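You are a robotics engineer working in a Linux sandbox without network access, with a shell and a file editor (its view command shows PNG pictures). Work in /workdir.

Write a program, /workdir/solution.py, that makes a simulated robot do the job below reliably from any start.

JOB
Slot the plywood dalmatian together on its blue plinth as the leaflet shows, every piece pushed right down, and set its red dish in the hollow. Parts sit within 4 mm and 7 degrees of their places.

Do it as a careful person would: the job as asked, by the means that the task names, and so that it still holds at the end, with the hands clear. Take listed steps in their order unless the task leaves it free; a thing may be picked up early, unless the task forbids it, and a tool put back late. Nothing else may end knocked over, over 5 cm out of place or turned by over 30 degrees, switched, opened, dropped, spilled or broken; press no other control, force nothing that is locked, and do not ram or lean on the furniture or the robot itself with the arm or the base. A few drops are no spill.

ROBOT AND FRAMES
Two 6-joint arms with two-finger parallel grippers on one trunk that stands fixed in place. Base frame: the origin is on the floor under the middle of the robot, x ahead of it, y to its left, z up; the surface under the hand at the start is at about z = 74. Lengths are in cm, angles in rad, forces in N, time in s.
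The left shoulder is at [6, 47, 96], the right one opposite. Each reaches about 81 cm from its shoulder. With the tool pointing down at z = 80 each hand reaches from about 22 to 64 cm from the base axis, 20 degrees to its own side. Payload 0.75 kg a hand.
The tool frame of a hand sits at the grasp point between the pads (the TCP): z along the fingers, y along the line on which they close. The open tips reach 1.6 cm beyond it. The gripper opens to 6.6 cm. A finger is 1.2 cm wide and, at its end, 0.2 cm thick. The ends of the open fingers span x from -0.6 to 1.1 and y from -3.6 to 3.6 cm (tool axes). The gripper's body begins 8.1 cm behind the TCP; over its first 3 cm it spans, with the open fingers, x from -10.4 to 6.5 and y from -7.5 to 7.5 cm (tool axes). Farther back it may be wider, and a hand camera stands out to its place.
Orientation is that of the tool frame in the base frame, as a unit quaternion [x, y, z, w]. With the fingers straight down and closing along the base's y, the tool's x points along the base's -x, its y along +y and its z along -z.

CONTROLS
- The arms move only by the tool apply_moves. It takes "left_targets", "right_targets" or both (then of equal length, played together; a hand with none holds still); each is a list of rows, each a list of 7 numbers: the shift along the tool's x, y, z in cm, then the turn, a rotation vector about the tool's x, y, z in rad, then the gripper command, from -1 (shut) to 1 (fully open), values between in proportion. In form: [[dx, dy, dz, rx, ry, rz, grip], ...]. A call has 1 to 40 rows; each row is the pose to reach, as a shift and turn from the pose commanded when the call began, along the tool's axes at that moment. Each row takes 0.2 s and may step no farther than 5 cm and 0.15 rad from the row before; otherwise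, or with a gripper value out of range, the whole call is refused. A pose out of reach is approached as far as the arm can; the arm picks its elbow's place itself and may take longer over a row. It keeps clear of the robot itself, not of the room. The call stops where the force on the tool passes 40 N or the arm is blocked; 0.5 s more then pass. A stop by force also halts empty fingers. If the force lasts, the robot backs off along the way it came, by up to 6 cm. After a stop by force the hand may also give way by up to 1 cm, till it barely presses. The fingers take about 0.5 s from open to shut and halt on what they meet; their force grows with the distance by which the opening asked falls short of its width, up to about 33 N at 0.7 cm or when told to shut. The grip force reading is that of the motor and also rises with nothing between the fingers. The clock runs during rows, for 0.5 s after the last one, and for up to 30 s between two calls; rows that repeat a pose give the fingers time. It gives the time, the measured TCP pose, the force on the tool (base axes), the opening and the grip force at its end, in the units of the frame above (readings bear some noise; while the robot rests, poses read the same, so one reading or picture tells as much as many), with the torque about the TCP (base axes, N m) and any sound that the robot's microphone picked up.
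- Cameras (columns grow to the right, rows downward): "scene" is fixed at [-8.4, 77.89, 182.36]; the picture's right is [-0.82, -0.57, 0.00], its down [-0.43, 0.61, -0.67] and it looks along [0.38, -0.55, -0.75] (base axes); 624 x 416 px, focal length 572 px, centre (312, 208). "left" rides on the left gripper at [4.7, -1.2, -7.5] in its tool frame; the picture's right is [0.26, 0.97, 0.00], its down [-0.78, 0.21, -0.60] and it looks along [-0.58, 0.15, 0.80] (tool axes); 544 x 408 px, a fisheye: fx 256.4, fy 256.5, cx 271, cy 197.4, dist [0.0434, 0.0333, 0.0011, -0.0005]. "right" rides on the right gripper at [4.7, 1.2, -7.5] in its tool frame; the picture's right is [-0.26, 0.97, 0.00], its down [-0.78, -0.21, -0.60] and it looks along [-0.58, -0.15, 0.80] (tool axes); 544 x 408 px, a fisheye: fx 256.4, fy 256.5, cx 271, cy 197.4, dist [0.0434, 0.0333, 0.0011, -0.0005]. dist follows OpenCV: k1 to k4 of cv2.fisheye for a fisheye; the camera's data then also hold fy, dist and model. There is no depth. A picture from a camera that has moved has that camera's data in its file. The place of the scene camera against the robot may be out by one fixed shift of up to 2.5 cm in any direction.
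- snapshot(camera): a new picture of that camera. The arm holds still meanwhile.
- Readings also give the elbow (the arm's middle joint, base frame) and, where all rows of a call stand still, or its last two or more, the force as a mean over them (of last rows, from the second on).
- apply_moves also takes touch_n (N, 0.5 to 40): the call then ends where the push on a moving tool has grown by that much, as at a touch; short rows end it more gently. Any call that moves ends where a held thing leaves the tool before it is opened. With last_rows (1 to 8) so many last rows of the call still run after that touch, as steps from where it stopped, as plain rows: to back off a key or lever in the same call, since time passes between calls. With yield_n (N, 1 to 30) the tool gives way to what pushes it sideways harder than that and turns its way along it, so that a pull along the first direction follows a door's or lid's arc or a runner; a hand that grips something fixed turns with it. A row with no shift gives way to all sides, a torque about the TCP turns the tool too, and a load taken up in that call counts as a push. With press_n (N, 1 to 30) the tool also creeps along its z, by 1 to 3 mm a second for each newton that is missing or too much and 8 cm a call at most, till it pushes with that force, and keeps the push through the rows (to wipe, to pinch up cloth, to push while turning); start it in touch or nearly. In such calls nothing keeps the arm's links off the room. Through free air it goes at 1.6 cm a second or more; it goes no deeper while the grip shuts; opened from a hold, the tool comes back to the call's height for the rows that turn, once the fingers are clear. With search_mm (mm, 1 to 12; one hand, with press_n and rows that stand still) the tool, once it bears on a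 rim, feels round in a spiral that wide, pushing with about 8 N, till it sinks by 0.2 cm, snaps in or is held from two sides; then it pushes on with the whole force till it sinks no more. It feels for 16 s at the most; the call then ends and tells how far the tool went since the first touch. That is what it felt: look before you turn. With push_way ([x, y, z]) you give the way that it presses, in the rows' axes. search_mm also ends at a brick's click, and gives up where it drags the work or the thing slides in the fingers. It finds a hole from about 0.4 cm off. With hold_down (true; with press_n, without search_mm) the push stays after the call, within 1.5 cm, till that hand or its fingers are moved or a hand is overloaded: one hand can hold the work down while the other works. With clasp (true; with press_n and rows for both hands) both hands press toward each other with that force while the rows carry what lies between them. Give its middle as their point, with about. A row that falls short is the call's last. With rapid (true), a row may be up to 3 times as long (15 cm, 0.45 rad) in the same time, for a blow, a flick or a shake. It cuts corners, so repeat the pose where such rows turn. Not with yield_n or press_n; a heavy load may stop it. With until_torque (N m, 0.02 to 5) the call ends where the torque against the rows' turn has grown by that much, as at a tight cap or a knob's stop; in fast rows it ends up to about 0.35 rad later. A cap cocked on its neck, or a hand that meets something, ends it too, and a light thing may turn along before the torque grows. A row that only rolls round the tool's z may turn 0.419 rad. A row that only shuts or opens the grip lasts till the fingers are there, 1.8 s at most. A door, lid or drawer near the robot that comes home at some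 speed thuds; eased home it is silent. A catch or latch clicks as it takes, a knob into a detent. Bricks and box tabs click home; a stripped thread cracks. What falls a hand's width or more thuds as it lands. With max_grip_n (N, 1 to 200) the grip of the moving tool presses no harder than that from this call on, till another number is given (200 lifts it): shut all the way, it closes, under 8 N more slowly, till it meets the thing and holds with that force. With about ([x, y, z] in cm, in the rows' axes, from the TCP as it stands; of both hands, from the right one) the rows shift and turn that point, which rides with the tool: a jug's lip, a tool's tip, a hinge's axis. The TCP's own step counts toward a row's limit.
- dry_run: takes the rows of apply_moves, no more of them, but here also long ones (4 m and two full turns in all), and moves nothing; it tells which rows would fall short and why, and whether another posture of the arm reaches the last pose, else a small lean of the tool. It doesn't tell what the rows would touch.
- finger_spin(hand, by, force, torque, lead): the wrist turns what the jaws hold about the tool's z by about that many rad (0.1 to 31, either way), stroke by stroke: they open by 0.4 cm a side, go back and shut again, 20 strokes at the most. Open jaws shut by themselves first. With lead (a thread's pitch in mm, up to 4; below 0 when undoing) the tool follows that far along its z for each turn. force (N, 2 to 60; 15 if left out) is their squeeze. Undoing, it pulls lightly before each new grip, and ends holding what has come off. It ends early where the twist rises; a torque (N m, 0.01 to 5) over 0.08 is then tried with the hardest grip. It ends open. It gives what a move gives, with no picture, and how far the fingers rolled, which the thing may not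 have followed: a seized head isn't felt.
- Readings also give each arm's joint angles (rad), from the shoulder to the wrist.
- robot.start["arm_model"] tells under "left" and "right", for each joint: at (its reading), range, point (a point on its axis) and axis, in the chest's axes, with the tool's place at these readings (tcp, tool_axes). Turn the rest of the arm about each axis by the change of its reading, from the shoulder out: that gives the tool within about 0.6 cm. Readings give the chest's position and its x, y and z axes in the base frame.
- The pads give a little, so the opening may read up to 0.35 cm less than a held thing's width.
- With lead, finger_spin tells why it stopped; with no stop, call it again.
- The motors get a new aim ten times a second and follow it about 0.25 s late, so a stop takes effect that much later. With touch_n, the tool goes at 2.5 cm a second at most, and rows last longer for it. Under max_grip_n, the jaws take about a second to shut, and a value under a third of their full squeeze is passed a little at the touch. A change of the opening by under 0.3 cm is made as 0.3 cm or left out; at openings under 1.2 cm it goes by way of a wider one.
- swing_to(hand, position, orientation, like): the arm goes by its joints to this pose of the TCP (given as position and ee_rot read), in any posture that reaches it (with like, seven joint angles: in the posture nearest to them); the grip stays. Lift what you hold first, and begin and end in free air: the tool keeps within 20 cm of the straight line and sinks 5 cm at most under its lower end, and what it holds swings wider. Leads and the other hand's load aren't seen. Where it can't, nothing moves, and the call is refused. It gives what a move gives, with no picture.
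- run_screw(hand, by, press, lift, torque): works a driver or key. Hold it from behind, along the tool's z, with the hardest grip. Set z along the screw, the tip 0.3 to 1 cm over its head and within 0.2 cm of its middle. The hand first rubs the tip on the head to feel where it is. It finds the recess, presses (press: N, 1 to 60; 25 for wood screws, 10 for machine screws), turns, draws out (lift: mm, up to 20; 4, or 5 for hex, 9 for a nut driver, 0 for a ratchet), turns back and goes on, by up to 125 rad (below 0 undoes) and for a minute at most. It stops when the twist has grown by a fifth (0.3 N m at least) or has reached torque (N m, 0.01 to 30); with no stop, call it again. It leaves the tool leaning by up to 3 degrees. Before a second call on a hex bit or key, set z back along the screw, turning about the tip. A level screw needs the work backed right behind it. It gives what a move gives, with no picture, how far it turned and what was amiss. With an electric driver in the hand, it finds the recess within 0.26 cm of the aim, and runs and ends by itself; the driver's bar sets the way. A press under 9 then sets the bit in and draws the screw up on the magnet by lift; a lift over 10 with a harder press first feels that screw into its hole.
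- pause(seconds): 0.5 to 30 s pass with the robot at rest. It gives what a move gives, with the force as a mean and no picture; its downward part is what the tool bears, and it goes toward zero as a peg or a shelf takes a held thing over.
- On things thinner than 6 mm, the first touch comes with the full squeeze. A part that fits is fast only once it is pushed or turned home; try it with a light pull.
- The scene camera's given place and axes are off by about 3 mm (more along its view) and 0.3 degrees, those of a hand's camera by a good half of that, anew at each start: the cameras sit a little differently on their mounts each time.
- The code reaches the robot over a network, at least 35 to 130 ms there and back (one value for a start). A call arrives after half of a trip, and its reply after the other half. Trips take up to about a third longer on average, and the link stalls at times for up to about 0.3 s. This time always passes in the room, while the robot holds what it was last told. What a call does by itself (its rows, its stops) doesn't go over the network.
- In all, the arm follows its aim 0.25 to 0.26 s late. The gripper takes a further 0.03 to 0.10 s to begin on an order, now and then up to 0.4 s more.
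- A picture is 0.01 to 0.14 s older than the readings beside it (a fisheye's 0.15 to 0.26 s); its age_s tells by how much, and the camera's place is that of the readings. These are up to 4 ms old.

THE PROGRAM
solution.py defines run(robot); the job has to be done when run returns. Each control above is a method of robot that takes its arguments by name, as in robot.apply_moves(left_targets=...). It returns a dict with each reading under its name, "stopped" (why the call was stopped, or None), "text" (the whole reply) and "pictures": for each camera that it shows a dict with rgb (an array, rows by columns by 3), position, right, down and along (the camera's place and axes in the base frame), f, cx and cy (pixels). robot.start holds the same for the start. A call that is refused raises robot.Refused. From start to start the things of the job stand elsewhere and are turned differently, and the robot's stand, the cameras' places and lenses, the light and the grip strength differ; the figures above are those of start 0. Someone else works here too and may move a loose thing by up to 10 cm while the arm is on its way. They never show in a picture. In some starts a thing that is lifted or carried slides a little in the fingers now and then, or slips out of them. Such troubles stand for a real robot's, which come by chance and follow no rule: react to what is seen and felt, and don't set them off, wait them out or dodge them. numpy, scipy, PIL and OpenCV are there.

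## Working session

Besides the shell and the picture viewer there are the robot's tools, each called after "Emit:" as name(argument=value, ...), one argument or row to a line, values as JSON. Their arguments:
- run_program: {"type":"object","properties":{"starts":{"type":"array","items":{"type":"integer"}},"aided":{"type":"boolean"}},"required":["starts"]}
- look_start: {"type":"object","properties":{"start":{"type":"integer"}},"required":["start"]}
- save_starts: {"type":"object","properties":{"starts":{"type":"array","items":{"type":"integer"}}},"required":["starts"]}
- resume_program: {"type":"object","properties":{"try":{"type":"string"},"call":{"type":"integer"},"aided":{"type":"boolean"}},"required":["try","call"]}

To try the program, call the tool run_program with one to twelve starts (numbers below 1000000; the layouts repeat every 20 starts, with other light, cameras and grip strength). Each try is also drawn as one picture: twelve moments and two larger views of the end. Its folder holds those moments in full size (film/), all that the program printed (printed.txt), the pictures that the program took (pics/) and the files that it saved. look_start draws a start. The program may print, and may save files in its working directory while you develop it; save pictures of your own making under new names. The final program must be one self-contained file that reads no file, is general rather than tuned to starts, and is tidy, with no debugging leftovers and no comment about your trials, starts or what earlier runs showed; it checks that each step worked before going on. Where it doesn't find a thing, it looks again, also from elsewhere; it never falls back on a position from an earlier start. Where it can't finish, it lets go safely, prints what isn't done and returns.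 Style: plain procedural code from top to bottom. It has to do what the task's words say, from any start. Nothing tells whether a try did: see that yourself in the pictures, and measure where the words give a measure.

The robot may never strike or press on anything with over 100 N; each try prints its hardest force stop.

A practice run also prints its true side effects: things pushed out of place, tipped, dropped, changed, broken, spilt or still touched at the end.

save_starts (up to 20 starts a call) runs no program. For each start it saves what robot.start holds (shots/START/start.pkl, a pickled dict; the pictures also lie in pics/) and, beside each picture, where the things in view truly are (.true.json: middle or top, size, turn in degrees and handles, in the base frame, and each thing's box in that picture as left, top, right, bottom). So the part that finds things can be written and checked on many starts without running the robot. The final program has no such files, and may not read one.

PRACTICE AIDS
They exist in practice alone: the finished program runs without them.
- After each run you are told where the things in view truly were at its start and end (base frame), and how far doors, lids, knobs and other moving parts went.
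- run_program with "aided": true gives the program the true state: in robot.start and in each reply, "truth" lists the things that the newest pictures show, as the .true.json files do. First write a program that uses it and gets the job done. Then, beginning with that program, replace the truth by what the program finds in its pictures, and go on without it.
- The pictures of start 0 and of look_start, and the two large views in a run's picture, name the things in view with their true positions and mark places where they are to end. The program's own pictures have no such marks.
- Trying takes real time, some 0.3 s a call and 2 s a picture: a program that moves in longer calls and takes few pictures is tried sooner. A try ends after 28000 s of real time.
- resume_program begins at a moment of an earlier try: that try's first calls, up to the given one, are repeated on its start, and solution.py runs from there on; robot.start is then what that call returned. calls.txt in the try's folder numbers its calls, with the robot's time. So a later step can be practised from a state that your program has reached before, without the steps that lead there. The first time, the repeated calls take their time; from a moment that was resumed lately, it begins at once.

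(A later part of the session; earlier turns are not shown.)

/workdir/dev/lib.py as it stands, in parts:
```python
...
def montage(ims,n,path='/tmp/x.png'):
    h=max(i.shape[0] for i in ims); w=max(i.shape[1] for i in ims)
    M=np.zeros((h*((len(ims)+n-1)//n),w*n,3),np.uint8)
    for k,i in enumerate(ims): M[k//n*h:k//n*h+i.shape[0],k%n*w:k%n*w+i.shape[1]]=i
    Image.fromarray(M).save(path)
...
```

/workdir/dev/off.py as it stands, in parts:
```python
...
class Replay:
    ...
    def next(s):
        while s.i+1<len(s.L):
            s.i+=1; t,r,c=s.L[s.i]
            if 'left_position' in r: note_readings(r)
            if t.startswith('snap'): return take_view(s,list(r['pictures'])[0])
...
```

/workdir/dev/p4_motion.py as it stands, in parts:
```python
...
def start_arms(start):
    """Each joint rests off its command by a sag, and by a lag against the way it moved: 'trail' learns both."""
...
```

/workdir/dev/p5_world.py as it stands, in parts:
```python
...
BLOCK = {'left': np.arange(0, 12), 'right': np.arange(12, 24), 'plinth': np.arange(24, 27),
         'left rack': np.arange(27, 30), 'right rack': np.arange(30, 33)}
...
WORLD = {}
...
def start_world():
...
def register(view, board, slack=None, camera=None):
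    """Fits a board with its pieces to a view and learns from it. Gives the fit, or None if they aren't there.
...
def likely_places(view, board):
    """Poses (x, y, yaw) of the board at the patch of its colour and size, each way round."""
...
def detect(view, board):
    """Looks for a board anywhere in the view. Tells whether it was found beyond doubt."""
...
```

```bash
cd /workdir; cat dev/p5_world.py dev/p6_plan.py
```

```text
# ---------------------------------------------------------------- where things are

# One Kalman filter holds each arm's joint and tool offsets and each board's x, y and yaw.
BLOCK = {'left': np.arange(0, 12), 'right': np.arange(12, 24), 'plinth': np.arange(24, 27),
         'left rack': np.arange(27, 30), 'right rack': np.arange(30, 33)}
BOARDS = ('plinth', 'left rack', 'right rack')
ARM_SIGMA = np.r_[0.02, 0.025, 0.035, 0.05, 0.05, 0.04, spread(0.4, 0.6)]
BODY_SWAY = np.r_[0.15, 0.04, 0.02, np.radians([0.3, 0.1, 0.2])]
MODEL_NOISE = spread(0.07, 0.15)
WORLD = {}
PIECES = {}


def start_world():
    WORLD.update(x=np.zeros(33), P=np.diag(np.r_[ARM_SIGMA, ARM_SIGMA, np.ones(9)] ** 2), known=set(), mat=[])
    PIECES.clear()
    PIECES.update({name: {'on': rack, 'pose': racked(rack, name)} for rack in RACKS for name in RACKS[rack]})
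    for hand in HANDS:
        q = joints_for(hand, leaning((40, -15 * SENSE[hand], 85), 180, 0))
        update_world(lambda x: (true_tool(hand, q, x) - chain(hand, q)[0])[:3, 3], BLOCK[hand], np.eye(3) * 0.7 ** 2)


def true_tool(hand, q, x=None):
    offsets = (WORLD['x'] if x is None else x)[BLOCK[hand]]
    return chain(hand, q + offsets[:6])[0] @ nudge(offsets[6:])


def tool_now(hand):
    """The tool's true pose, including what the last picture showed beyond the model."""
    return true_tool(hand, ARMS[hand]['q']) @ ARMS[hand]['residue']


def joints_to(hand, T):
    """The joint readings at which the tool truly has this pose."""
    offsets = WORLD['x'][BLOCK[hand]]
    return joints_for(hand, T @ inv(nudge(offsets[6:]) @ ARMS[hand]['residue'])) - offsets[:6]


def flat_pose(board, x, y, yaw):
    return pose((x, y, TABLE_Z + SHAPES[kind_of(board)]['high'][2]), turn('z', np.degrees(yaw)))


def board_pose(board, x=None):
    return flat_pose(board, *(WORLD['x'] if x is None else x)[BLOCK[board]])


def pose_of(name):
    if name in BOARDS:
        return board_pose(name)
    on = PIECES[name]['on']
    return (tool_now(on) if on in HANDS else board_pose(on)) @ PIECES[name]['pose']


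def pieces_on(holder):
    return [name for name, piece in PIECES.items() if piece['on'] == holder]


def things(boards=BOARDS, hands=()):
    """The names of these boards and of the pieces on them and in these hands."""
    return ([name for board in boards if board in WORLD['known'] for name in [board] + pieces_on(board)]
            + [name for hand in hands for name in pieces_on(hand)])


def bodies_of(names):
    return [(SHAPES[kind_of(name)], pose_of(name)) for name in names]


def slopes(function, x, columns):
    J = np.zeros((len(function(x)), len(x)))
    J[:, columns] = np.array([function(x + 1e-5 * np.eye(len(x))[k]) - function(x) for k in columns]).T / 1e-5
    return J


def update_world(misfit, columns, noise):
    """An iterated Kalman update toward misfit(x) = 0. Gives how surprising the measurement was."""
    prior, P = WORLD['x'], WORLD['P']
    x = prior
    for _ in range(3):
        J = slopes(misfit, x, columns)
        S = J @ P @ J.T + noise
        news = -misfit(x) - J @ (prior - x)
        gain = P @ J.T @ np.linalg.inv(S)
        x, before = prior + gain @ news, x
        if np.abs(x - before).max() < 2e-3:
            break
    WORLD.update(x=x, P=P - gain @ S @ gain.T)
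    return news @ np.linalg.solve(S, news)


def loosen(board, cm, degrees, at=None):
    """Adds doubt to a board's pose, and sets it if it is given."""
    k = BLOCK[board]
    WORLD['P'][k, k] += np.array([cm, cm, np.radians(degrees)]) ** 2
    if at is not None:
        WORLD['x'][k] = at


def take_view(robot, hand):
    arm = ARMS[hand]
    picture = robot.snapshot(camera=hand)['pictures'][hand]
    if 'mount' not in arm:
        arm['mount'] = inv(arm['read']) @ camera_pose(picture)
    return dict(make_view(picture, arm['mount'], arm['opening']), hand=hand, q=arm['q'])


def camera_now(hand):
    return tool_now(hand) @ ARMS[hand]['mount']


def share_found(result, members):
    return result['hits'][members].sum() / max(result['count'][members].sum(), 25)


def register(view, board, slack=None, camera=None):
    """Fits a board with its pieces to a view and learns from it. Gives the fit, or None if they aren't there.

    slack: for some pieces, how far each may be off its pose on the board; the fit then gives these poses too.
    """
    hand, slack = view['hand'], slack or {}
    names = things(hands=[hand])
    wanted = [names.index(name) for name in things([board])]
    columns = np.r_[BLOCK[hand], BLOCK[board]]

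    def tool_on_board(x):
        return inv(board_pose(board, x)) @ true_tool(hand, view['q'], x)

    expected = tool_on_board(WORLD['x'])
    J = slopes(lambda x: gap(expected, tool_on_board(x)), WORLD['x'], columns)
    sigma = 1.5 * np.sqrt(np.diag(J @ WORLD['P'] @ J.T)) + spread(0.2, 0.6)
    bodies = bodies_of(names)
    loose = [(pose_of(name) @ pose(joint_points(name).mean(0)), [names.index(name)], s) for name, s in slack.items()]
    body = [names.index(name) for name in pieces_on(board) if STEPS[name][2]]
    if board == 'plinth' and body:
        loose.insert(0, (board_pose(board) @ pose((0, 0, 9)), body, BODY_SWAY))
    first = camera_now(hand) if camera is None else camera
    for search in (False, True) if camera is not None or sigma[:3].max() < 0.5 else (True,):
        result = fit(view, first, sigma, bodies, wanted, loose, search)
        if share_found(result, wanted) > 0.62 and result['hits'].sum() > 40:
            break
    else:
        return None
    seen = inv(board_pose(board)) @ result['camera'] @ inv(ARMS[hand]['mount'])
    result['poses'] = {name: inv(board_pose(board)) @ result['bodies'][names.index(name)][1] for name in slack}
    result['found'] = {name: share_found(result, [k]) for k, name in enumerate(names)}
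    result['surprise'] = update_world(lambda x: gap(seen, tool_on_board(x)), columns,
                                      result['doubt'][:6, :6] + np.diag(MODEL_NOISE ** 2))
    ARMS[hand]['residue'] = inv(tool_on_board(WORLD['x'])) @ seen
    return result


# ---------------------------------------------------------------- finding the boards

MAP_X, MAP_Y = np.arange(5, 90, 0.5), np.arange(-70, 70, 0.5)


def colour_masks(rgb):
    """Blue, wood and mat pixels, after taking out the colour cast that the mat shows."""
    log = np.log(cv2.GaussianBlur(rgb.astype(np.float32), (0, 0), 1.2) + 8)
    warm, cool = log[..., 0] - log[..., 1], log[..., 2] - log[..., 1]
    mat = (warm < -0.17) & (cool < 0.08)
    if mat.sum() > 3000:
        warm = warm - np.clip(np.median(warm[mat]) + 0.4, -0.1, 0.1)
        cool = cool - np.clip(np.median(cool[mat]) + 0.15, -0.1, 0.1)
    return {'plinth': (cool - warm > 0.4) & (cool > 0.13), 'rack': (warm > 0.1) & (warm < 0.6) & (cool < -0.22),
            'mat': (warm < -0.2) & (cool < 0.05)}


def from_above(view, camera, image, z):
    """An image of the view laid on the level z; not a number where the view doesn't show it."""
    x, y = np.meshgrid(MAP_X, MAP_Y, indexing='ij')
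    pixels = to_pixels(view['picture'], apply(inv(camera), np.stack([x, y, np.full_like(x, z)], -1)))
    return np.where(read_at(view['free'].astype(np.float32), pixels) > 0.9,
                    read_at(image.astype(np.float32), pixels), np.nan)


def likely_places(view, board):
    """Poses (x, y, yaw) of the board at the patch of its colour and size, each way round."""
    kind = kind_of(board)
    masks = colour_masks(view['picture']['rgb'])
    other = masks['mat'] | masks['rack' if kind == 'plinth' else 'plinth']
    evidence = from_above(view, camera_now(view['hand']), masks[kind] * 1.2 - other * 0.8 - 0.2, TABLE_Z + 2)
    evidence = np.nan_to_num(evidence).astype(np.float32)
    if kind == 'rack':
        evidence[:, MAP_Y * SENSE[board.split()[0]] > 12] = 0
    half = SHAPES[kind]['high'][:2]
    offsets = np.stack(np.mgrid[-42:43, -42:43], -1) * 0.5
    best = (0.35 * 16 * half.prod(), None)
    for yaw in np.arange(0, 180, 3):
        beyond = (np.abs(offsets @ turn('z', yaw)[:2, :2]) - half).max(-1)
        score = (cv2.filter2D(evidence, -1, (beyond < 0).astype(np.float32))
                 - cv2.filter2D(np.maximum(evidence, 0), -1, ((beyond > 0.8) & (beyond < 3)).astype(np.float32)))
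        i, j = np.unravel_index(score.argmax(), score.shape)
        best = max(best, (score[i, j], (MAP_X[i], MAP_Y[j], yaw)), key=lambda item: item[0])
    if best[1] is None:
        return []
    x, y, yaw = best[1]
    return [(x, y, np.radians(yaw + extra)) for extra in np.arange(0, 360, 180 if kind == 'plinth' else 90)]


def detect(view, board):
    """Looks for a board anywhere in the view. Tells whether it was found beyond doubt."""
    camera, tries = camera_now(view['hand']), []
    for place in likely_places(view, board):
        T = flat_pose(board, *place)
        bodies = [(SHAPES[kind_of(board)], T)]
        bodies += [(SHAPES[kind_of(name)], T @ PIECES[name]['pose']) for name in pieces_on(board)]
        result = fit(dict(view, pivot=inv(camera) @ T), camera, spread(1.2, 3.5), bodies, range(len(bodies)))
        tries.append((2 * result['hits'].sum() - result['count'].sum(), place, result))
    tries.sort(key=lambda item: -item[0])
    if not tries:
        return False
    score, place, result = tries[0]
    clear = score > tries[1][0] + 20 or (board != 'plinth' and not pieces_on(board))
    if not clear or score < 50 or np.trace(result['doubt'][:3, :3]) > 0.7 ** 2:
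        return False
    before = WORLD['x'].copy(), WORLD['P'].copy(), set(WORLD['known'])
    loosen(board, 5, 12, place)
    WORLD['known'].add(board)
    if register(view, board, camera=result['camera']) is None:
        WORLD['x'], WORLD['P'], WORLD['known'] = before
        return False
    return True


# ---------------------------------------------------------------- reach and room

FULL_STRETCH = np.linalg.norm(UPPER_ARM) + FOREARM
HAND_BOXES = [((2.8, -3.5, -11), (7.0, 3.5, -6.8)), ((-10.4, -7.5, -11.1), (6.5, 7.5, -8.1)),
              ((-5, -5, -25), (5, 5, -11))]
FINGER_BOXES = [((-0.25, -0.55, 0.9), (1.05, 0.55, 1.7)), ((-0.7, -1, -0.3), (1.35, 1, 0.9)),
                ((-1.3, -1.55, -1.7), (1.7, 1.55, -0.3)), ((-1.8, -2.1, -3.2), (2.1, 2.1, -1.7)),
                ((-2.8, -3.6, -8.1), (2.8, 3.6, -3.2))]
CORNERS = np.array([(x, y, z) for x in (0, 1) for y in (0, 1) for z in (0, 1)])


def raised(T, cm):
    return pose((0, 0, cm)) @ T


def spare_reach(hand, T):
    """How much farther the arm could stretch at this pose; negative if a joint can't do it."""
    q = joints_to(hand, T)
    if not (-1.7 < q[1] < 1.19 and q[2] < 2.8 and abs(q[3]) < 2.8 and 0.25 < q[4] < 2.15 and abs(q[5]) < 2.9):
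        return -9.0
    return FULL_STRETCH - stretch(hand, T @ inv(nudge(WORLD['x'][BLOCK[hand]][6:])))


def outer_points(kind):
    shape = SHAPES[kind]
    if kind in ('plinth', 'rack'):
        u, v = np.meshgrid(*np.linspace(shape['low'], shape['high'], 16).T[:2])
        return np.c_[u.ravel(), v.ravel(), np.full(u.size, shape['high'][2])]
    line = along_outline(shape['outline'], 0.8)[0]
    return np.c_[line, np.full(len(line), 1.2 if kind == 'dish' else 0)]


OUTER_POINTS = {kind: outer_points(kind) for kind in SHAPES}


def cloud_of(placed):
    """Points on these (name, pose) pairs."""
    return np.concatenate([apply(T, OUTER_POINTS[kind_of(name)]) for name, T in placed] + [np.zeros((1, 3))])


def cloud_now():
    return cloud_of([(name, pose_of(name)) for name in things()])


def finger_boxes(opening):
    return [(np.add(low, (0, -opening / 2, 0)), np.add(high, (0, opening / 2, 0))) for low, high in FINGER_BOXES]


def room(T, boxes, cloud):
    """The least distance from these boxes, given in the frame T, to the points, the table and the leaflet."""
    low, high = np.array(boxes, float).transpose(1, 0, 2)
    points = apply(inv(T), cloud)[:, None]
    beyond = np.maximum(low - points, points - high)
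    distance = np.linalg.norm(np.maximum(beyond, 0), axis=2) + np.minimum(beyond.max(2), 0)
    corners = apply(T, (low[:, None] + CORNERS * (high - low)[:, None]).reshape(-1, 3)) - (0, 0, TABLE_Z)
    return min(distance.min(), corners[:, 2].min(), (WORLD['back'] + 0.45 * corners[:, 2] - corners[:, 0]).min())


def room_now(hand, T, cloud):
    """The room round the hand and what it holds, were the tool at T."""
    least = room(T, HAND_BOXES + finger_boxes(ARMS[hand]['opening']), cloud)
    for name in pieces_on(hand):
        shape = SHAPES[kind_of(name)]
        least = min(least, room(T @ PIECES[name]['pose'], [(shape['low'], shape['high'])], cloud))
    return least


def within_reach(hand, T):
    """The pose, drawn level toward the shoulder as far as the arm needs."""
    T = T.copy()
    for _ in range(60):
        if stretch(hand, T) < FULL_STRETCH - 0.7:
            break
        T[:2, 3] += 0.5 * unit((SHOULDER[hand] - T[:3, 3] + HAND * T[:3, 2])[:2])
    return T


def straight(hand, A, B, step=2.0):
    """Joint readings along the straight line from one true pose of the tool to another."""
    d = gap(A, B)
    n = int(max(np.linalg.norm(d[:3]) / step, np.linalg.norm(d[3:]) / 0.1)) + 1
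    return [joints_to(hand, A @ nudge(d * k / n)) for k in range(1, n + 1)]


def go(robot, hand, T, step=2.0, **options):
    return follow(robot, hand, straight(hand, tool_now(hand), T, step), **options)


def travel(robot, hand, goal):
    """Goes up, across and down to the goal, as low as keeps the hand and its load clear of things."""
    start, cloud = tool_now(hand), cloud_now()
    ends = [(T[:3, 3], room_now(hand, T, cloud)) for T in (start, goal)]
    best = (-np.inf, None)
    for height in max(start[2, 3], goal[2, 3]) + np.array([0, 2, 4, 7, 10, 14, 18]):
        A, B = (within_reach(hand, raised(T, height - T[2, 3])) for T in (start, goal))
        a, b = joints_to(hand, A), joints_to(hand, B)
        n = int(max(np.abs(b - a)[:3].max() / 0.06, np.abs(b - a).max() / 0.11)) + 1
        path = straight(hand, start, A) + list(np.linspace(a, b, n + 1)[1:]) + straight(hand, B, goal)
        spare = min(room_now(hand, T, cloud) - min([2.5] + [gone + 0.2 * np.linalg.norm(T[:3, 3] - at) - 0.3
                                                            for at, gone in ends])
                    for T in (true_tool(hand, q) for q in path))
        best = max(best, (spare, path), key=lambda item: item[0])
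        if spare > 0:
            break
    return follow(robot, hand, best[1])


def glide(robot, hand, T, points, hop=0.0, **options):
    """A short slow move that brings these points of the tool where they are with the tool at T.

    A slight turn is left as it is. With a hop the tool comes from that far above, so that its joints go on
    without turning back when it is lowered next.
    """
    now, pivot = tool_now(hand), pose(np.mean(points, 0))
    d = gap(now @ pivot, T @ pivot)
    allowed = 0.015 / np.ptp(points, axis=0).max(initial=2)
    d[3:] *= np.clip(1 - allowed / max(np.linalg.norm(d[3:]), 1e-9), 0, 1)
    T = now @ pivot @ nudge(d) @ inv(pivot)
    path = straight(hand, now, raised(T, hop), 0.6 if hop else 0.25)
    return follow(robot, hand, path + (straight(hand, raised(T, hop), T, 0.25) if hop else []), **options)


def settle(robot, hand, T, points, tolerance, tries=4, **options):
    """Corrects until these points of the tool are within the tolerance of where they are with the tool at T."""
    for attempt in range(tries):
        miss = apply(T, points) - apply(tool_now(hand), points)
        if np.abs(miss * (1, 1, 0.4)).max() < tolerance * (1 + attempt / tries):
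            return
        glide(robot, hand, T, points, **options)


# ---------------------------------------------------------------- choosing grips

def grips_for(name):
    """Poses of the tool in the piece's own axes, each with its tilt."""
    if name == 'dish':
        tools = [(leaning((0, 0, 0.35), bearing, tilt), tilt) for bearing in range(0, 360, 20) for tilt in (10, 20, 30)]
    else:
        grips = GRIPS[kind_of(name)]
        grips = grips if name in LENGTHWISE else grips + [(-u, v, -way) for u, v, way in grips]
        tools = [(pose(rotation=UPRIGHT.T) @ leaning((u, 0, v), 90 - 90 * way, tilt), tilt)
                 for u, v, way in grips for tilt in range(5, 45, 5)]
    return [(T @ pose(-FINGERTIP), tilt) for T, tilt in tools]


def lift_clear(name, grip):
    """How far above its grip the hand has to be for the fingertips to clear the piece."""
    top = 1.2 if name == 'dish' else SHAPES[kind_of(name)]['high'][1]
    tip = apply(grip, FINGERTIP)[2 if name == 'dish' else 1]
    return top - tip + 1.0


def ways_to_place(name):
    """The grips that suit both the rack and the dog so far, with the tool's seated pose on the plinth."""
    hand, order = hand_for(name), list(STEPS)
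    earlier = order[:order.index(name)]
    rack = PIECES[name]['on']
    on_rack = cloud_of([(other, pose_of(other)) for other in things([rack]) if other not in earlier + [name]])
    on_dog = cloud_of([(other, board_pose('plinth') @ seated(other)) for other in earlier]
                      + [('plinth', board_pose('plinth'))])
    boxes = HAND_BOXES + FINGER_BOXES[3:]
    back, WORLD['back'] = WORLD['back'], np.inf
    ways = []
    for grip, tilt in grips_for(name):
        T = pose_of(name) @ grip
        reach = min(spare_reach(hand, T), spare_reach(hand, raised(T, lift_clear(name, grip))))
        free = min(room(T, boxes, on_rack), room(T, HAND_BOXES, cloud_of([(name, pose_of(name))])))
        for way in range(0, 360, 20) if name == 'dish' else (1,) if name in LENGTHWISE else (1, -1):
            seat = seated(name, way)
            if free > 0.5 and reach > -8 and room(board_pose('plinth') @ seat @ grip, boxes, on_dog) > 0.5:
                ways.append({'grip': grip, 'seat': seat, 'tilt': tilt, 'reach': reach})
    WORLD['back'] = back
    return ways


def best_way(name):
    """The grip and seat that the arm reaches with most ease, or None."""
    hand, best = hand_for(name), (-np.inf, None)
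    for way in ways_to_place(name):
        T = board_pose('plinth') @ way['seat'] @ way['grip']
        reach = min(way['reach'], spare_reach(hand, T), spare_reach(hand, raised(T, JOINTS[kind_of(name)][1][0] + 1.2)))
        ease = -8 * np.exp(-reach / 2) - abs(way['tilt'] - 25) / 10 - 0.1 * abs(way['grip'][0, 3])
        if reach > 0.2:
            best = max(best, (ease, dict(way, spare=reach)), key=lambda item: item[0])
    return best[1]
```

```bash
cd /workdir; cat dev/p8_build.py dev/t4.py dev/tlog.py; cat dev/off.py dev/show.py dev/replay.py
```

```text
# ---------------------------------------------------------------- building

SLOT_PLAY = np.r_[0.1, 0.05, 0.05, np.radians([1.0, 0.5, 0.7])]
SEAT_PLAY = np.r_[0.04, 0.04, 0.04, np.radians([0.8, 1.5, 0.6])]
UNSEATED = np.r_[0.12, 0.4, 0.12, np.radians([1.5, 3, 2])]
AIMS = np.array([(0, 0), (0, 0), (0, 0), (1, 1), (-1, -1), (1, -1), (-1, 1), (0, 0), (2, 0), (-2, 0), (0, 2), (0, -2)]) * 0.11


def see_held(view, name):
    """Fits the held piece to the view and keeps its pose in the hand. Tells whether it was found."""
    hand = view['hand']
    names = things(hands=[hand])
    k, tool, best = names.index(name), tool_now(hand), (0.5, None)
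    for slip in (1, 3, 8):
        sigma = np.r_[0.1 * slip, 0.1, 0.1 * slip, np.radians([2 if name == 'dish' else 0.5, 1.5 * slip, 0.5])]
        result = fit(view, camera_now(hand), np.zeros(6), bodies_of(names), [k],
                     [(tool @ pose((0.4, 0, 0.8)), [k], sigma)], search=slip > 1)
        best = max(best, (share_found(result, [k]) - 0.01 * slip, result), key=lambda item: item[0])
        if best[0] > 0.72:
            break
    DEBUG('  held', view, best[1] or result, slip, best[0], best[1] and gap(PIECES[name]['pose'], inv(tool) @ best[1]['bodies'][k][1]))
    if best[1] is not None:
        PIECES[name]['pose'] = inv(tool) @ best[1]['bodies'][k][1]
    return best[1] is not None


def pick(robot, name, grip):
    hand, rack = hand_for(name), PIECES[name]['on']
    ARMS[hand]['grip'] = FULL_OPENING if name == 'dish' else 2.4
    travel(robot, hand, raised(pose_of(name) @ grip, lift_clear(name, grip)))
    view = take_view(robot, hand)
    result = register(view, rack, {name: SLOT_PLAY})
    DEBUG('rack', view, result)
    if result is None:
        return False
    PIECES[name]['pose'] = result['poses'][name]
    T = pose_of(name) @ grip @ pose((0, -ARMS[hand]['midplane'], 0))
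    go(robot, hand, T, 1.0)
    settle(robot, hand, T, [FINGERTIP], 0.15)
    DEBUG('at grip', gap(T, tool_now(hand)))
    set_grip(robot, hand, 0, max_grip_n=15 if name == 'dish' else 200)
    PIECES[name] = {'on': hand, 'pose': inv(tool_now(hand)) @ pose_of(name)}
    if name != 'dish':
        PIECES[name]['pose'][1, 3] -= apply(PIECES[name]['pose'], apply(grip, FINGERTIP))[1] - ARMS[hand]['midplane']
    loosen(rack, 0.2, 0.6)
    go(robot, hand, raised(tool_now(hand), 2.5), 0.6, free=False)
    DEBUG('opening', ARMS[hand]['opening'])
    if see_held(take_view(robot, hand), name) and name != 'dish':
        ARMS[hand]['midplane'] = apply(PIECES[name]['pose'], apply(grip, FINGERTIP))[1]
    return ARMS[hand]['opening'] > 0.15


def tool_for(name, goal, height=0.0):
    """The tool's pose that has the held piece this high above the goal, a pose on the plinth."""
    return raised(board_pose('plinth') @ goal @ inv(PIECES[name]['pose']), height)


def off_goal(name, goal):
    """How far each of the piece's joints is from the goal, in the plinth's axes."""
    return apply(inv(board_pose('plinth')) @ pose_of(name), joint_points(name)) - apply(goal, joint_points(name))


def see_dog(view, doubtful=()):
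    """Fits the plinth and the pieces on it, each within its play, and keeps how they stand. Gives the fit or None."""
    slack = {name: UNSEATED if name in doubtful else SEAT_PLAY for name in pieces_on('plinth')}
    result = register(view, 'plinth', slack)
    for name in slack if result else ():
        if result['found'][name] > 0.6:
            seat = PIECES[name]['seat'] @ pose(joint_points(name).mean(0))
            off = gap(seat, result['poses'][name] @ pose(joint_points(name).mean(0)))
            PIECES[name]['pose'] = seat @ nudge(off * (0.8, 0.5, 0.8, 0.8, 1, 0.6)) @ pose(-joint_points(name).mean(0))
    return result


def aim(robot, name, seat):
    """Looks at the held piece and at those it slots into. Gives its seat as they now stand, or None."""
    hand, receivers = hand_for(name), STEPS[name][2]
    view = take_view(robot, hand)
    see_held(view, name)
    result = see_dog(view)
    if result is None:
        DEBUG('  dog None', view)
        return None
    shifts = [apply(result['poses'][other] @ inv(PIECES[other]['seat']), point) - point
              for other, point in zip(receivers, apply(seat, joint_points(name)))]
    DEBUG('  dog', view, result, np.array(shifts).ravel()[:, None].T, off_goal(name, seat).ravel()[:, None].T, [round(float(result['found'][o]),2) for o in receivers])
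    return pose(np.mean(shifts, 0) * (1, 1, 0)) @ seat if shifts else seat


def held_points(name):
    return apply(PIECES[name]['pose'], joint_points(name))


def lower(robot, name, goal, top, bottom):
    """Lowers the held piece step by step. Gives the height at which it caught on something, or None."""
    hand = hand_for(name)
    for height in np.linspace(top, bottom, int(np.ceil((top - bottom) / 0.85)) + 1)[1:]:
        for extra in (0, 0.35):
            glide(robot, hand, tool_for(name, goal, height - extra), held_points(name), free=False)
            if name == 'backbone':
                see_held(take_view(robot, hand), name)
            reached = off_goal(name, goal)[:, 2].max()
            DEBUG('down', height - extra, off_goal(name, goal).ravel()[:, None].T, FORCE(hand))
            if not 0.25 < reached - height < 0.55:
                break
        if reached - height > 0.25:
            return reached
    return None


def insert(robot, name, seat):
    """Feeds the held piece into its slot, past one rim after the other. Tells whether it went in."""
    hand, rims = hand_for(name), JOINTS[kind_of(name)][1]
    travel(robot, hand, tool_for(name, seat, rims[0] + 1.2))
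    goal = aim(robot, name, seat)
    height, misses = rims[0] + 0.35, 0
    if goal is None:
        return False
    glide(robot, hand, tool_for(name, goal, height), held_points(name))
    while height > 0:
        goal = aim(robot, name, seat)
        if goal is None or misses == len(AIMS):
            return False
        goal = pose(np.r_[AIMS[misses], 0]) @ goal
        settle(robot, hand, tool_for(name, goal, height), held_points(name), 0.09, 5, hop=0.7)
        DEBUG('settled', height, off_goal(name, goal).ravel()[:, None].T, len(LOG))
        below = max([rim + 0.3 for rim in rims if rim + 0.7 < height] + [0])
        caught = lower(robot, name, goal, height, below)
        if caught is None or caught < max(rims[-1] - 0.65, 0.3):
            height = below if caught is None else 0
        else:
            DEBUG('MISS', caught)
            misses, height = misses + 1, caught + 0.35
            glide(robot, hand, tool_for(name, goal, height), held_points(name), hop=0.7, free=False)
    glide(robot, hand, tool_for(name, seat, -0.6), held_points(name), free=False)
    DEBUG('press', off_goal(name, seat).ravel()[:, None].T, FORCE(hand))
    height = off_goal(name, seat)[:, 2].max() + 0.12
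    glide(robot, hand, tool_for(name, seat, height), held_points(name), free=False)
    settle(robot, hand, tool_for(name, seat, height), held_points(name), 0.13, 3, free=False)
    DEBUG('relaxed', off_goal(name, seat).ravel()[:, None].T, FORCE(hand))
    return True


def release(robot, name, seat):
    hand = hand_for(name)
    grip = inv(PIECES[name]['pose'])
    set_grip(robot, hand, 5.8 if name == 'dish' else 1.4 if 'rib' in name else 2.0)
    PIECES[name] = {'on': 'plinth', 'pose': seat, 'seat': seat}
    go(robot, hand, raised(tool_now(hand), lift_clear(name, grip) + 1), 0.7, free=False)
    view = take_view(robot, hand)
    result = see_dog(view, [name])
    DEBUG('placed', view, result, result and gap(seat, result['poses'][name]))


def park(robot, hand):
    travel(robot, hand, leaning((24, -38 * SENSE[hand], 104), 180, 0))


def survey(robot):
    WORLD['back'] = 90
    for hand in HANDS:
        park(robot, hand)
    for hand in HANDS:
        side = -SENSE[hand]
        for (x, y, z), swing, tilt in [((38, 32, 104), 0, -10), ((30, 14, 103), -30, 10), ((36, 4, 100), -50, 15),
                                       ((40, 14, 102), 10, -5)]:
            travel(robot, hand, leaning((x, side * y, z), 180 + side * swing, tilt))
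            view = take_view(robot, hand)
            for board in (hand + ' rack', 'plinth'):
                register(view, board) if board in WORLD['known'] else detect(view, board)
        park(robot, hand)

def main(robot):
    start_arms(robot.start); start_world(); survey(robot)
    last=None
    for name in STEPS:
        way=best_way(name); hand=hand_for(name)
        DEBUG('=====',name,way and (way['tilt'],round(float(way['spare']),1),way['grip'][:3,3]),LAST['clock'],len(LOG))
        pickle.dump((ARMS,WORLD,PIECES),open(f'state_{len(LOG)-1}.pkl','wb'))
        if way is None: continue
        if last and last!=hand: park(robot,last)
        last=hand
        if not (pick(robot,name,way['grip']) and insert(robot,name,way['seat'])): break
        release(robot,name,way['seat'])
    park(robot,last)


import pickle, time, traceback
np.set_printoptions(precision=2,suppress=True,linewidth=200)
LOG=[]; OUT=open('debug.txt','w'); LAST={}; FITS=[]
def DEBUG(*a):
    out=[]
    for x in a:
        if isinstance(x,dict) and 'picture' in x: out.append(f'#{len(LOG)-1}')
        elif isinstance(x,dict) and 'hits' in x:
            out.append(f"[{int(x['hits'].sum())}/{int(x['count'].sum())} s{x.get('surprise',0):.0f} d{np.sqrt(np.diag(x['doubt']))[-6:]*[1,1,1,57,57,57]}]")
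        elif isinstance(x,np.ndarray) and x.shape==(6,): out.append(str(x*[1,1,1,57.3,57.3,57.3]))
        elif isinstance(x,float): out.append(f'{x:.2f}')
        else: out.append(str(x))
    print(*out,file=OUT,flush=True)
_fit=fit
def fit(view,camera,sigma,bodies,wanted,loose=(),search=True):
    r=_fit(view,camera,sigma,bodies,wanted,loose,search)
    names={id(s):n for n,s in SHAPES.items()}
    FITS.append(dict(i=len(LOG)-1,hand=view.get('hand'),pivot=view['pivot'],mount=ARMS[view['hand']]['mount'],opening=ARMS[view['hand']]['opening'],camera=camera,sigma=sigma,bodies=[(names[id(s)],T) for s,T in bodies],wanted=list(wanted),loose=list(loose),search=search,pixel=r.get('pixel'),hit=r.get('hit'),hits=r['hits'],count=r['count'],out=r['camera']))
    return r
def FORCE(h): return LAST[h+'_force']
def TRUTH(robot,name=None):
    r=robot.r.snapshot(camera='scene')
    return [(t['name'],t['centre'],t['yaw'],t['tilt']) for t in r.get('truth',[]) if name is None or t['name'].split()[-1] in name]
class Spy:
    def __init__(s,robot): s.r=robot; s.start=robot.start; s.Refused=robot.Refused; LOG.append(('start',dict(robot.start),{})); s.tag=''
    def __getattr__(s,name):
        f=getattr(s.r,name)
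        def g(**kw):
            r=f(**kw); LOG.append(('snap '+s.tag if name=='snapshot' else name,dict(r),{h:ARMS[h]['command'].copy() for h in ARMS}))
            if name!='snapshot': LAST.update(r)
            if name=='apply_moves':
                odd=[l for l in r['text'].split('\n') if ': [' not in l and 'width' not in l and 'grasp_force' not in l and 'clock' not in l]
                if odd: DEBUG('NOTE',len(LOG)-1,r['stopped'],odd)
            return r
        return g
def run(robot):
    try: main(Spy(robot))
    except Exception: DEBUG(traceback.format_exc())
    finally: pickle.dump(LOG,open('log.pkl','wb')); pickle.dump(FITS,open('fits.pkl','wb'))
import pickle,time,json,glob,sys
from PIL import Image
for f in ('p0_head','p1_vision','p2_arm','p3_parts','p4_motion','p5_world','p6_plan'):
    try: exec(open(f'/workdir/dev/{f}.py').read())
    except FileNotFoundError: pass
_s=open('/workdir/dev/lib.py').read(); exec(_s[_s.index('np.set_print'):_s.index("exec(open('/workdir/dev/p2")])
class Replay:
    def __init__(s,run):
        s.L=pickle.load(open(f'/workdir/runs/{run}/log.pkl','rb')); s.start=s.L[0][1]; s.i=0
    def next(s):
        while s.i+1<len(s.L):
            s.i+=1; t,r,c=s.L[s.i]
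            if 'left_position' in r: note_readings(r)
            if t.startswith('snap'): return take_view(s,list(r['pictures'])[0])
    def snapshot(s,camera): return s.L[s.i][1]
# usage: show.py RUN ZOOM idx...
import sys,os
if os.path.exists('/tmp/x.png'): os.remove('/tmp/x.png')
exec(open('/workdir/dev/off.py').read())
run=sys.argv[1]; L=pickle.load(open(f'/workdir/runs/{run}/log.pkl','rb')); F=pickle.load(open(f'/workdir/runs/{run}/fits.pkl','rb'))
ims=[]; z=float(sys.argv[2])
for a in sys.argv[3:]:
    i=int(a); g={}
    for f in F:
        if f['i']==i and f['pixel'] is not None:
            g[tuple(f['wanted'])]=f; print(i,f['search'],' '.join(f"{f['bodies'][k][0][:7]} {int(f['hits'][k])}/{f['count'][k]}" for k in f['wanted']))
    res={k:np.concatenate([f[k] for f in g.values()]) for k in ('pixel','hit')} if g else {}
    im=overlay({'picture':list(L[i][1]['pictures'].values())[0]},res,z,rot=False,crop=(0,0,544,int(os.environ.get('H',300)))); cv2.putText(im,a,(5,20),0,.7,(255,255,0),2); ims.append(im)
montage(ims,min(len(ims),2 if len(ims)<=4 else 3))
# usage: replay.py RUN ZOOM idx... : replays the run's own program, draws the last board fit + held fit at these calls
import pickle,sys,os
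RUN=sys.argv[1]; L0=pickle.load(open(f'/workdir/runs/{RUN}/log.pkl','rb'))
os.makedirs('/tmp/rp',exist_ok=True); os.chdir('/tmp/rp')
exec(compile(open(f'/workdir/runs/{RUN}/solution.py').read(),'sol','exec'))
from PIL import Image
_s=open('/workdir/dev/lib.py').read(); exec(_s[_s.index('def montage'):_s.index("def rectify")])
WANT=[int(a) for a in sys.argv[3:]]; GOT={}
class Fake:
    start=L0[0][1]; i=0
    class Refused(Exception): pass
    def __getattr__(s,name):
        def f(**kw):
            Fake.i+=1
            if Fake.i>max(WANT): raise StopIteration
            t=L0[Fake.i][0]
            assert t.startswith('snap')==(name=='snapshot'),(Fake.i,t,name)
            return L0[Fake.i][1]
        return f
_fit=fit
def fit(view,camera,sigma,bodies,wanted,loose=(),search=True):
    if Fake.i in WANT: pickle.dump((view,camera,sigma,bodies,list(wanted),loose,search),open(f'args_{Fake.i}_{len(wanted)}.pkl','wb'))
    r=_fit(view,camera,sigma,bodies,wanted,loose,search)
    if Fake.i in WANT:
        k=list(wanted); GOT.setdefault(Fake.i,{})[tuple(k)]=(view,r)
        print(Fake.i,search,'sig',np.array(sigma)*[1,1,1,57,57,57],' '.join(f"{int(a)}/{b}" for a,b in zip(r['hits'][k],r['count'][k])),gap(camera,r['camera'])*[1,1,1,57,57,57])
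    return r
import glob
n=max(k for k in [int(f.split('_')[-1][:-4]) for f in glob.glob(f'/workdir/runs/{RUN}/state_*.pkl')] if k<min(WANT))
for a,b in zip((ARMS,WORLD,PIECES),pickle.load(open(f'/workdir/runs/{RUN}/state_{n}.pkl','rb'))): a.update(b)
Fake.i=n; name=[s for s in STEPS if PIECES[s]['on']!='plinth'][0]; way=best_way(name); robot=Spy(Fake())
try:
    if L0[n+2][0]=='apply_moves': park(robot,[h for h in HANDS if h!=hand_for(name)][0])
    pick(robot,name,way['grip']); insert(robot,name,way['seat'])
except StopIteration: pass
ims=[]
for i in WANT:
    g=[x for x in GOT.get(i,{}).values() if 'pixel' in x[1]]
    res={'pixel':np.concatenate([r['pixel'] for v,r in g]),'hit':np.concatenate([r['hit'] for v,r in g])} if g else {}
    im=overlay({'picture':list(L0[i][1]['pictures'].values())[0]},res,float(sys.argv[2]),rot=False,crop=(0,0,544,300)); cv2.putText(im,str(i),(5,20),0,.7,(255,255,0),2); ims.append(im)
montage(ims,min(2,len(ims)),os.environ.get('OUT','/tmp/x.png'))
```

```bash
cd /workdir; cat dev/lib.py | head -80; cat dev/feas2.py; cat dev/ed.py; ls runs; ls shots | head -30; nproc; free -g
```

```text
import numpy as np, cv2, pickle, json, time
from scipy.spatial.transform import Rotation as Rot
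from PIL import Image
TABLE_Z=74.0; PIXEL=0.0; EDGE_NOISE=1.2
exec(open('/workdir/dev/p1_vision.py').read())
np.set_printoptions(precision=2,suppress=True,linewidth=200)
def load(run):
    L=pickle.load(open(f'/workdir/runs/{run}/log.pkl','rb')); out=[]; last=None; mounts={}
    for t,r,c in L:
        if 'left_position' in r: last=r
        if t=='start':
            for h in ('left','right'):
                mounts[h]=inv(pose(r[h+'_position'],Rot.from_quat(r[h+'_ee_rot']).as_matrix()))@camera_pose(r['pictures'][h])
        if t.startswith('snap'):
            h=list(r['pictures'])[0]; p=r['pictures'][h]
            v=make_view(p,mounts[h],last[h+'_gripper_width']) if h!='scene' else make_view(p)
            v.update(tag=t[5:],hand=h,truth=r.get('truth'),reading=last,camera=camera_pose(p),mount=mounts.get(h))
            out.append(v)
    return out
def montage(ims,n,path='/tmp/x.png'):
    h=max(i.shape[0] for i in ims); w=max(i.shape[1] for i in ims)
    M=np.zeros((h*((len(ims)+n-1)//n),w*n,3),np.uint8)
    for k,i in enumerate(ims): M[k//n*h:k//n*h+i.shape[0],k%n*w:k%n*w+i.shape[1]]=i
    Image.fromarray(M).save(path)
def overlay(v,res,z=1.5,crop=None,rot=True):
    im=cv2.resize(v['picture']['rgb'],None,fx=z,fy=z,interpolation=cv2.INTER_CUBIC)
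    if 'pixel' in res:
        for p,h in zip(res['pixel'],res['hit']):
            x,y=np.round((p+.5)*z-.5).astype(int)
            if 0<=x<im.shape[1] and 0<=y<im.shape[0]: im[y:y+1+(z>2),x:x+1+(z>2)]=(0,255,0) if h else (255,0,255)
    if crop: im=im[int(crop[1]*z):int(crop[3]*z),int(crop[0]*z):int(crop[2]*z)]
    return np.ascontiguousarray(np.rot90(im,2)) if rot else im
def rectify(v,cam,T,box,res,w=0):
    a,b=np.meshgrid(np.arange(box[0],box[2],1/res)+.5/res,np.arange(box[3],box[1],-1/res)-.5/res)
    P=apply(inv(cam)@T,np.stack([a,b,np.full_like(a,w)],-1)); m=to_pixels(v['picture'],P).astype(np.float32)
    return cv2.remap(v['picture']['rgb'],m[...,0],m[...,1],cv2.INTER_CUBIC), cv2.remap(v['free'].astype(np.uint8),m[...,0],m[...,1],cv2.INTER_NEAREST)>0
def board(t): return pose(t['centre'],turn('z',t['yaw']))
def grid(im,box,res,step=1.0,col=(255,255,0),fs=.4):
    im=np.ascontiguousarray(im.astype(np.uint8))
    for u in np.arange(np.ceil(box[0]/step)*step,box[2],step):
        x=int(round((u-box[0])*res-.5)); cv2.putText(im,f'{u:g}',(x-6,im.shape[0]-3),0,fs,col,1)
        for v in np.arange(np.ceil(box[1]/step)*step,box[3],step):
            y=int(round((box[3]-v)*res-.5)); cv2.drawMarker(im,(x,y),col,0,4)
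    for v in np.arange(np.ceil(box[1]/step)*step,box[3],step):
        cv2.putText(im,f'{v:g}',(1,int(round((box[3]-v)*res))+3),0,fs,col,1)
    return im
exec(open('/workdir/dev/p2_arm.py').read())
PLINTH=make_shape(rectangle(0,0,30,13),2.8,'blue','blue side',[(rectangle(u,s*v,.68,1.68),'blue slot') for u,v in ((-6.4,1.95),(6.8,2.4)) for s in (1,-1)]+[(circle(-11.17,-3.29,2.35,32),'hollow')],step=.3)
RACK=make_shape(rectangle(0,0,24,21),2.4,'wood','wood side',step=.3)
def info(v,r):
    e=r['edges']; px,mo=edge_motion(v,r['camera'],r['bodies'],e,[]); A=np.einsum('ni,nij->nj',e['normal'],mo)[r['hit']]
    return A.T@A/EDGE_NOISE**2
from feas import *
TM=40
for over,shift in ((4,0),(4,3.5)):
  print('overhang',over,'rack shift',shift)
  for s in (11,12,15,17,19):
    lay0=layout(s); edge=lay0['L'][0]-20.5
    def mk(P):
        lay=dict(lay0); r=lay['R']; lay['R']=(r[0]+shift*np.cos(P[3]),r[1]+shift*np.sin(P[3]),r[2]); return lay
    def cost(P):
        lay=mk(P); A=rect(*P[:3],30,13); pen=sum(max(0,.5-sep(A,rect(*lay[k],24,21))) for k in 'LR')+max(0,edge-over-A[:,0].min())
        return -min(margins(lay,P,TM))+5*pen
    r=differential_evolution(cost,[(25,60),(-15,25),(-30,110),(2,5)],seed=0,maxiter=25,popsize=10,tol=1e-3,polish=False)
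    print(s,'best',r.x.round(1),round(-r.fun,1),[f'{n}:{m}/{t}' for n,m,t in sorted(margins(mk(r.x),r.x,TM,True),key=lambda d:d[1])[:5]])
def sub(f,a,b):
    f='/workdir/dev/'+f; s=open(f).read(); assert s.count(a)==1,(f,a,s.count(a)); open(f,'w').write(s.replace(a,b))
def cut(f,a,b,new):
    f='/workdir/dev/'+f; s=open(f).read(); assert s.count(a)==1,(f,a,s.count(a)); i=s.index(a); j=s.index(b,i+1) if b else len(s); open(f,'w').write(s[:i]+new+s[j:])
002_start1
003_start0
004_start3
005_start3
006_start23
006_start3
006_start43
006_start63
007_start3
008_start3
009_start11
009_start12
009_start22
009_start7
010_start3
011_start3
012_start3
013_start3
014_start25
014_start3
0
1
10
11
12
13
14
15
16
17
18
19
2
3
4
5
6
7
8
9
2
               total        used        free      shared  buff/cache   available
Mem:               3           0           3           0           0           3
Swap:              0           0           0
```

View /workdir/start0/pics/000_scene.png

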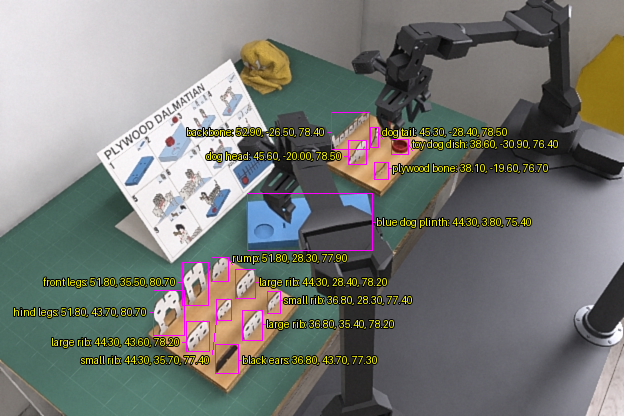

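```bash
cd /workdir; cat > /tmp/a.py <<'E'
exec(open('/workdir/dev/off.py').read())
R=Replay('014_start25'); start_arms(R.start); start_world(); WORLD['back']=90
ims=[]
for k in range(8):
    v=R.next(); hand=v['hand']
    for board in (hand+' rack','plinth'):
        if board in WORLD['known']:
            r=register(v,board); print(k,hand,board,'reg',r and (r['hits'].sum(),r['count'].sum(),round(r['surprise'])),WORLD['x'][BLOCK[board]]*[1,1,57.3])
        else:
            print(k,hand,board,'det',detect(v,board),np.array(likely_places(v,board))[:1]*[1,1,57.3] if likely_places(v,board) else None,WORLD['x'][BLOCK[board]]*[1,1,57.3])
    ims.append(np.rot90(v['picture']['rgb'],2))
montage(ims,4)
E
python3 /tmp/a.py; head -c 1500 runs/014_start25/debug.txt; ls runs/014_start3 runs/014_start3/pics | head -30; cat dev/feas.py
```

```text
0 left left rack det True [[44.   36.5  90.01]] [ 44.09  36.5  268.57]
0 left plinth det True [[34.  2.  3.]] [34.33  1.48  7.88]
1 left left rack reg (np.float64(1435.0), np.int64(1633), 7) [ 44.08  36.63 270.26]
1 left plinth reg None [35.4   1.3   9.66]
2 left left rack reg (np.float64(147.0), np.int64(149), 1) [ 44.04  36.54 270.31]
2 left plinth reg None [35.41  1.19  9.77]
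3 left left rack reg (np.float64(558.0), np.int64(605), 3) [ 44.1   36.44 270.17]
3 left plinth reg (np.float64(142.0), np.int64(219), 3) [35.35  1.14  9.51]
4 right right rack det True [[ 43.5  -26.5   90.01]] [ 43.63 -26.24 269.88]
4 right plinth reg (np.float64(112.0), np.int64(173), 5) [36.13  1.53 10.51]
5 right right rack reg (np.float64(947.0), np.int64(1108), 4) [ 43.66 -26.   267.71]
5 right plinth reg None [36.35  1.72 10.61]
6 right right rack reg (np.float64(532.0), np.int64(593), 3) [ 43.57 -26.05 267.64]
6 right plinth reg None [36.29  1.7  10.5 ]
7 right right rack reg (np.float64(851.0), np.int64(918), 2) [ 43.68 -25.99 267.65]
7 right plinth reg None [36.36  1.74 10.59]
===== dish (20, 19.8, array([-0.02, -0.14,  2.05])) 57.40 21
rack #22 [615/792 s1 d[0.02 0.03 0.03 0.53 0.42 0.69]]
at grip [-0.09  0.16 -0.05  0.06 -0.4   0.04]
opening 4.22
  held #26 [60/88 s0 d[0.03 0.02 0.09 0.72 0.88 0.49]] 8 0.65 [-0.11  0.08  0.05  4.83 -0.38  0.17]
  held #28 [62/88 s0 d[0.03 0.01 0.06 0.76 0.67 0.49]] 8 0.69 [ 0.    0.   -0.    0.35  0.09  0.05]
  dog None #28
runs/014_start3:
calls.txt
debug.txt
film
film.png
fits.pkl
log.pkl
pics
printed.txt
solution.py
state_122.pkl
state_156.pkl
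state_187.pkl
state_20.pkl
state_222.pkl
state_251.pkl
state_277.pkl
state_302.pkl
state_46.pkl
state_67.pkl
state_85.pkl

runs/014_start3/pics:
000_left.json
000_left.png
000_right.json
000_right.png
000_scene.json
000_scene.png
005_left.json
import json,glob,numpy as np,sys
from scipy.optimize import differential_evolution
SH={'L':np.array([6,47,96.]),'R':np.array([6,-47,96.])}
def layout(s):
    T={}
    for f in glob.glob(f'shots/{s}/pics/*.true.json'):
        for t in json.load(open(f))['things']: T.setdefault(t['name'],t)
    P=T['blue dog plinth']; out={'P':(*P['centre'][:2],P['yaw'])}
    h=T['hind legs']; out['L']=(h['centre'][0]-7.5-0.8,h['centre'][1]-7.2,-90)
    b=T['backbone']; a=np.radians(b['yaw']); out['R']=(b['centre'][0]+8.3*np.sin(a),b['centre'][1]-8.3*np.cos(a),b['yaw'])
    return out
def rect(x,y,a,w,h):
    a=np.radians(a); R=np.array([[np.cos(a),-np.sin(a)],[np.sin(a),np.cos(a)]])
    return np.array([(-1,-1),(1,-1),(1,1),(-1,1)])*(w/2,h/2)@R.T+(x,y)
def sep(A,B):
    best=-1e9
    for P,Q in((A,B),(B,A)):
        for i in range(4):
            e=P[(i+1)%4]-P[i]; n=np.array([e[1],-e[0]])/np.hypot(*e); best=max(best,((Q-P[i])@n).min())
    return best
# name, arm, dog u of centre, cross, rack (u,v), grips [(u, z in rack, z at hover)]
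ST=[('front','L',-6.4,1,(1,8.3),[(1.3,85.7,88)]),('hind','L',6.8,1,(-7.2,8.3),[(1.3,85.7,88)]),
('back','R',-.4,0,(0,8.3),[(-7.3,81,93.3),(-2.7,78.8,91),(1.7,78.8,91),(6.2,78.8,91)]),
('rib1','L',-4.2,1,(-7.2,.8),[(1.5,80.7,93)]),('rib3','L',0.2,1,(8,.8),[(1.5,80.7,93)]),('rib5','L',4.6,1,(.8,.8),[(1.2,79.2,91.5)]),
('collar','R',-8.8,1,(8.4,.8),[(1.2,79.8,94.5)]),('rump','L',9,1,(8.2,8.3),[(1,80.2,91.5)]),
('tail','R',9.5,0,(2.2,.8),[(.8,80.5,93.7)]),('head','R',-10.7,0,(-6.2,.8),[(.3,81,98.3),(-3.2,79.6,96.9)]),
('bone','R',-13,1,(-6.2,-6.7),[(2,77.6,96.5)]),('ears','L',-9.2,1,(-7.2,-6.7),[(1.5,78.8,99)])]
def margins(lay,P,TM,detail=False):
    out=[];tau=np.radians(np.linspace(-TM,TM,15))
    a=np.radians(P[2]); U=np.array([np.cos(a),np.sin(a),0]); Vv=np.array([-U[1],U[0],0]); Z=np.array([0,0,1.])
    for n,arm,u,cross,(ru,rv),grips in ST:
        rk=lay[arm]; b=np.radians(rk[2]); RU=np.array([np.cos(b),np.sin(b),0]); RV=np.array([-RU[1],RU[0],0]); best=-99
        for gu,zr,zh in grips:
            g=np.sign(tau+1e-9)*gu if cross else gu+0*tau
            off=(g+20*np.sin(tau))[:,None]; up=20*np.cos(tau)[:,None]*Z
            mp=60.58-np.linalg.norm(np.r_[rk[:2],zr+3]+ru*RU+rv*RV+off*RU+up-SH[arm],axis=1)
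            for flip in ((1,-1) if cross else (1,)):
                ml=60.58-np.linalg.norm(np.r_[P[:2],zh]+u*U+off*flip*(Vv if cross else U)+up-SH[arm],axis=1)
                m=np.minimum(mp,ml)
                if m.max()>best: best=m.max(); d=(n,round(best,1),round(np.degrees(tau[m.argmax()])))
        out.append(d if detail else best)
    return out
if __name__=='__main__':
  TM=float(sys.argv[1]); slack=float(sys.argv[2])
  for s in (0,1,2,3,4,7,11,12,15,16,17,19):
    lay=layout(s); edge=lay['L'][0]-20.5
    def cost(P):
        A=rect(*P,30,13); pen=sum(max(0,.5-slack-sep(A,rect(*lay[k],24,21))) for k in 'LR')+max(0,edge-2-A[:,0].min())
        return -min(margins(lay,P,TM))+5*pen
    r=differential_evolution(cost,[(25,60),(-15,25),(-180,180)],seed=0,maxiter=25,popsize=12,tol=1e-3,polish=False)
    print(s,'orig',round(min(margins(lay,lay['P'],TM)),1),'best',r.x.round(0),round(-r.fun,1),[f'{n}:{m}/{t}' for n,m,t in sorted(margins(lay,r.x,TM,True),key=lambda d:d[1])[:4]])
```

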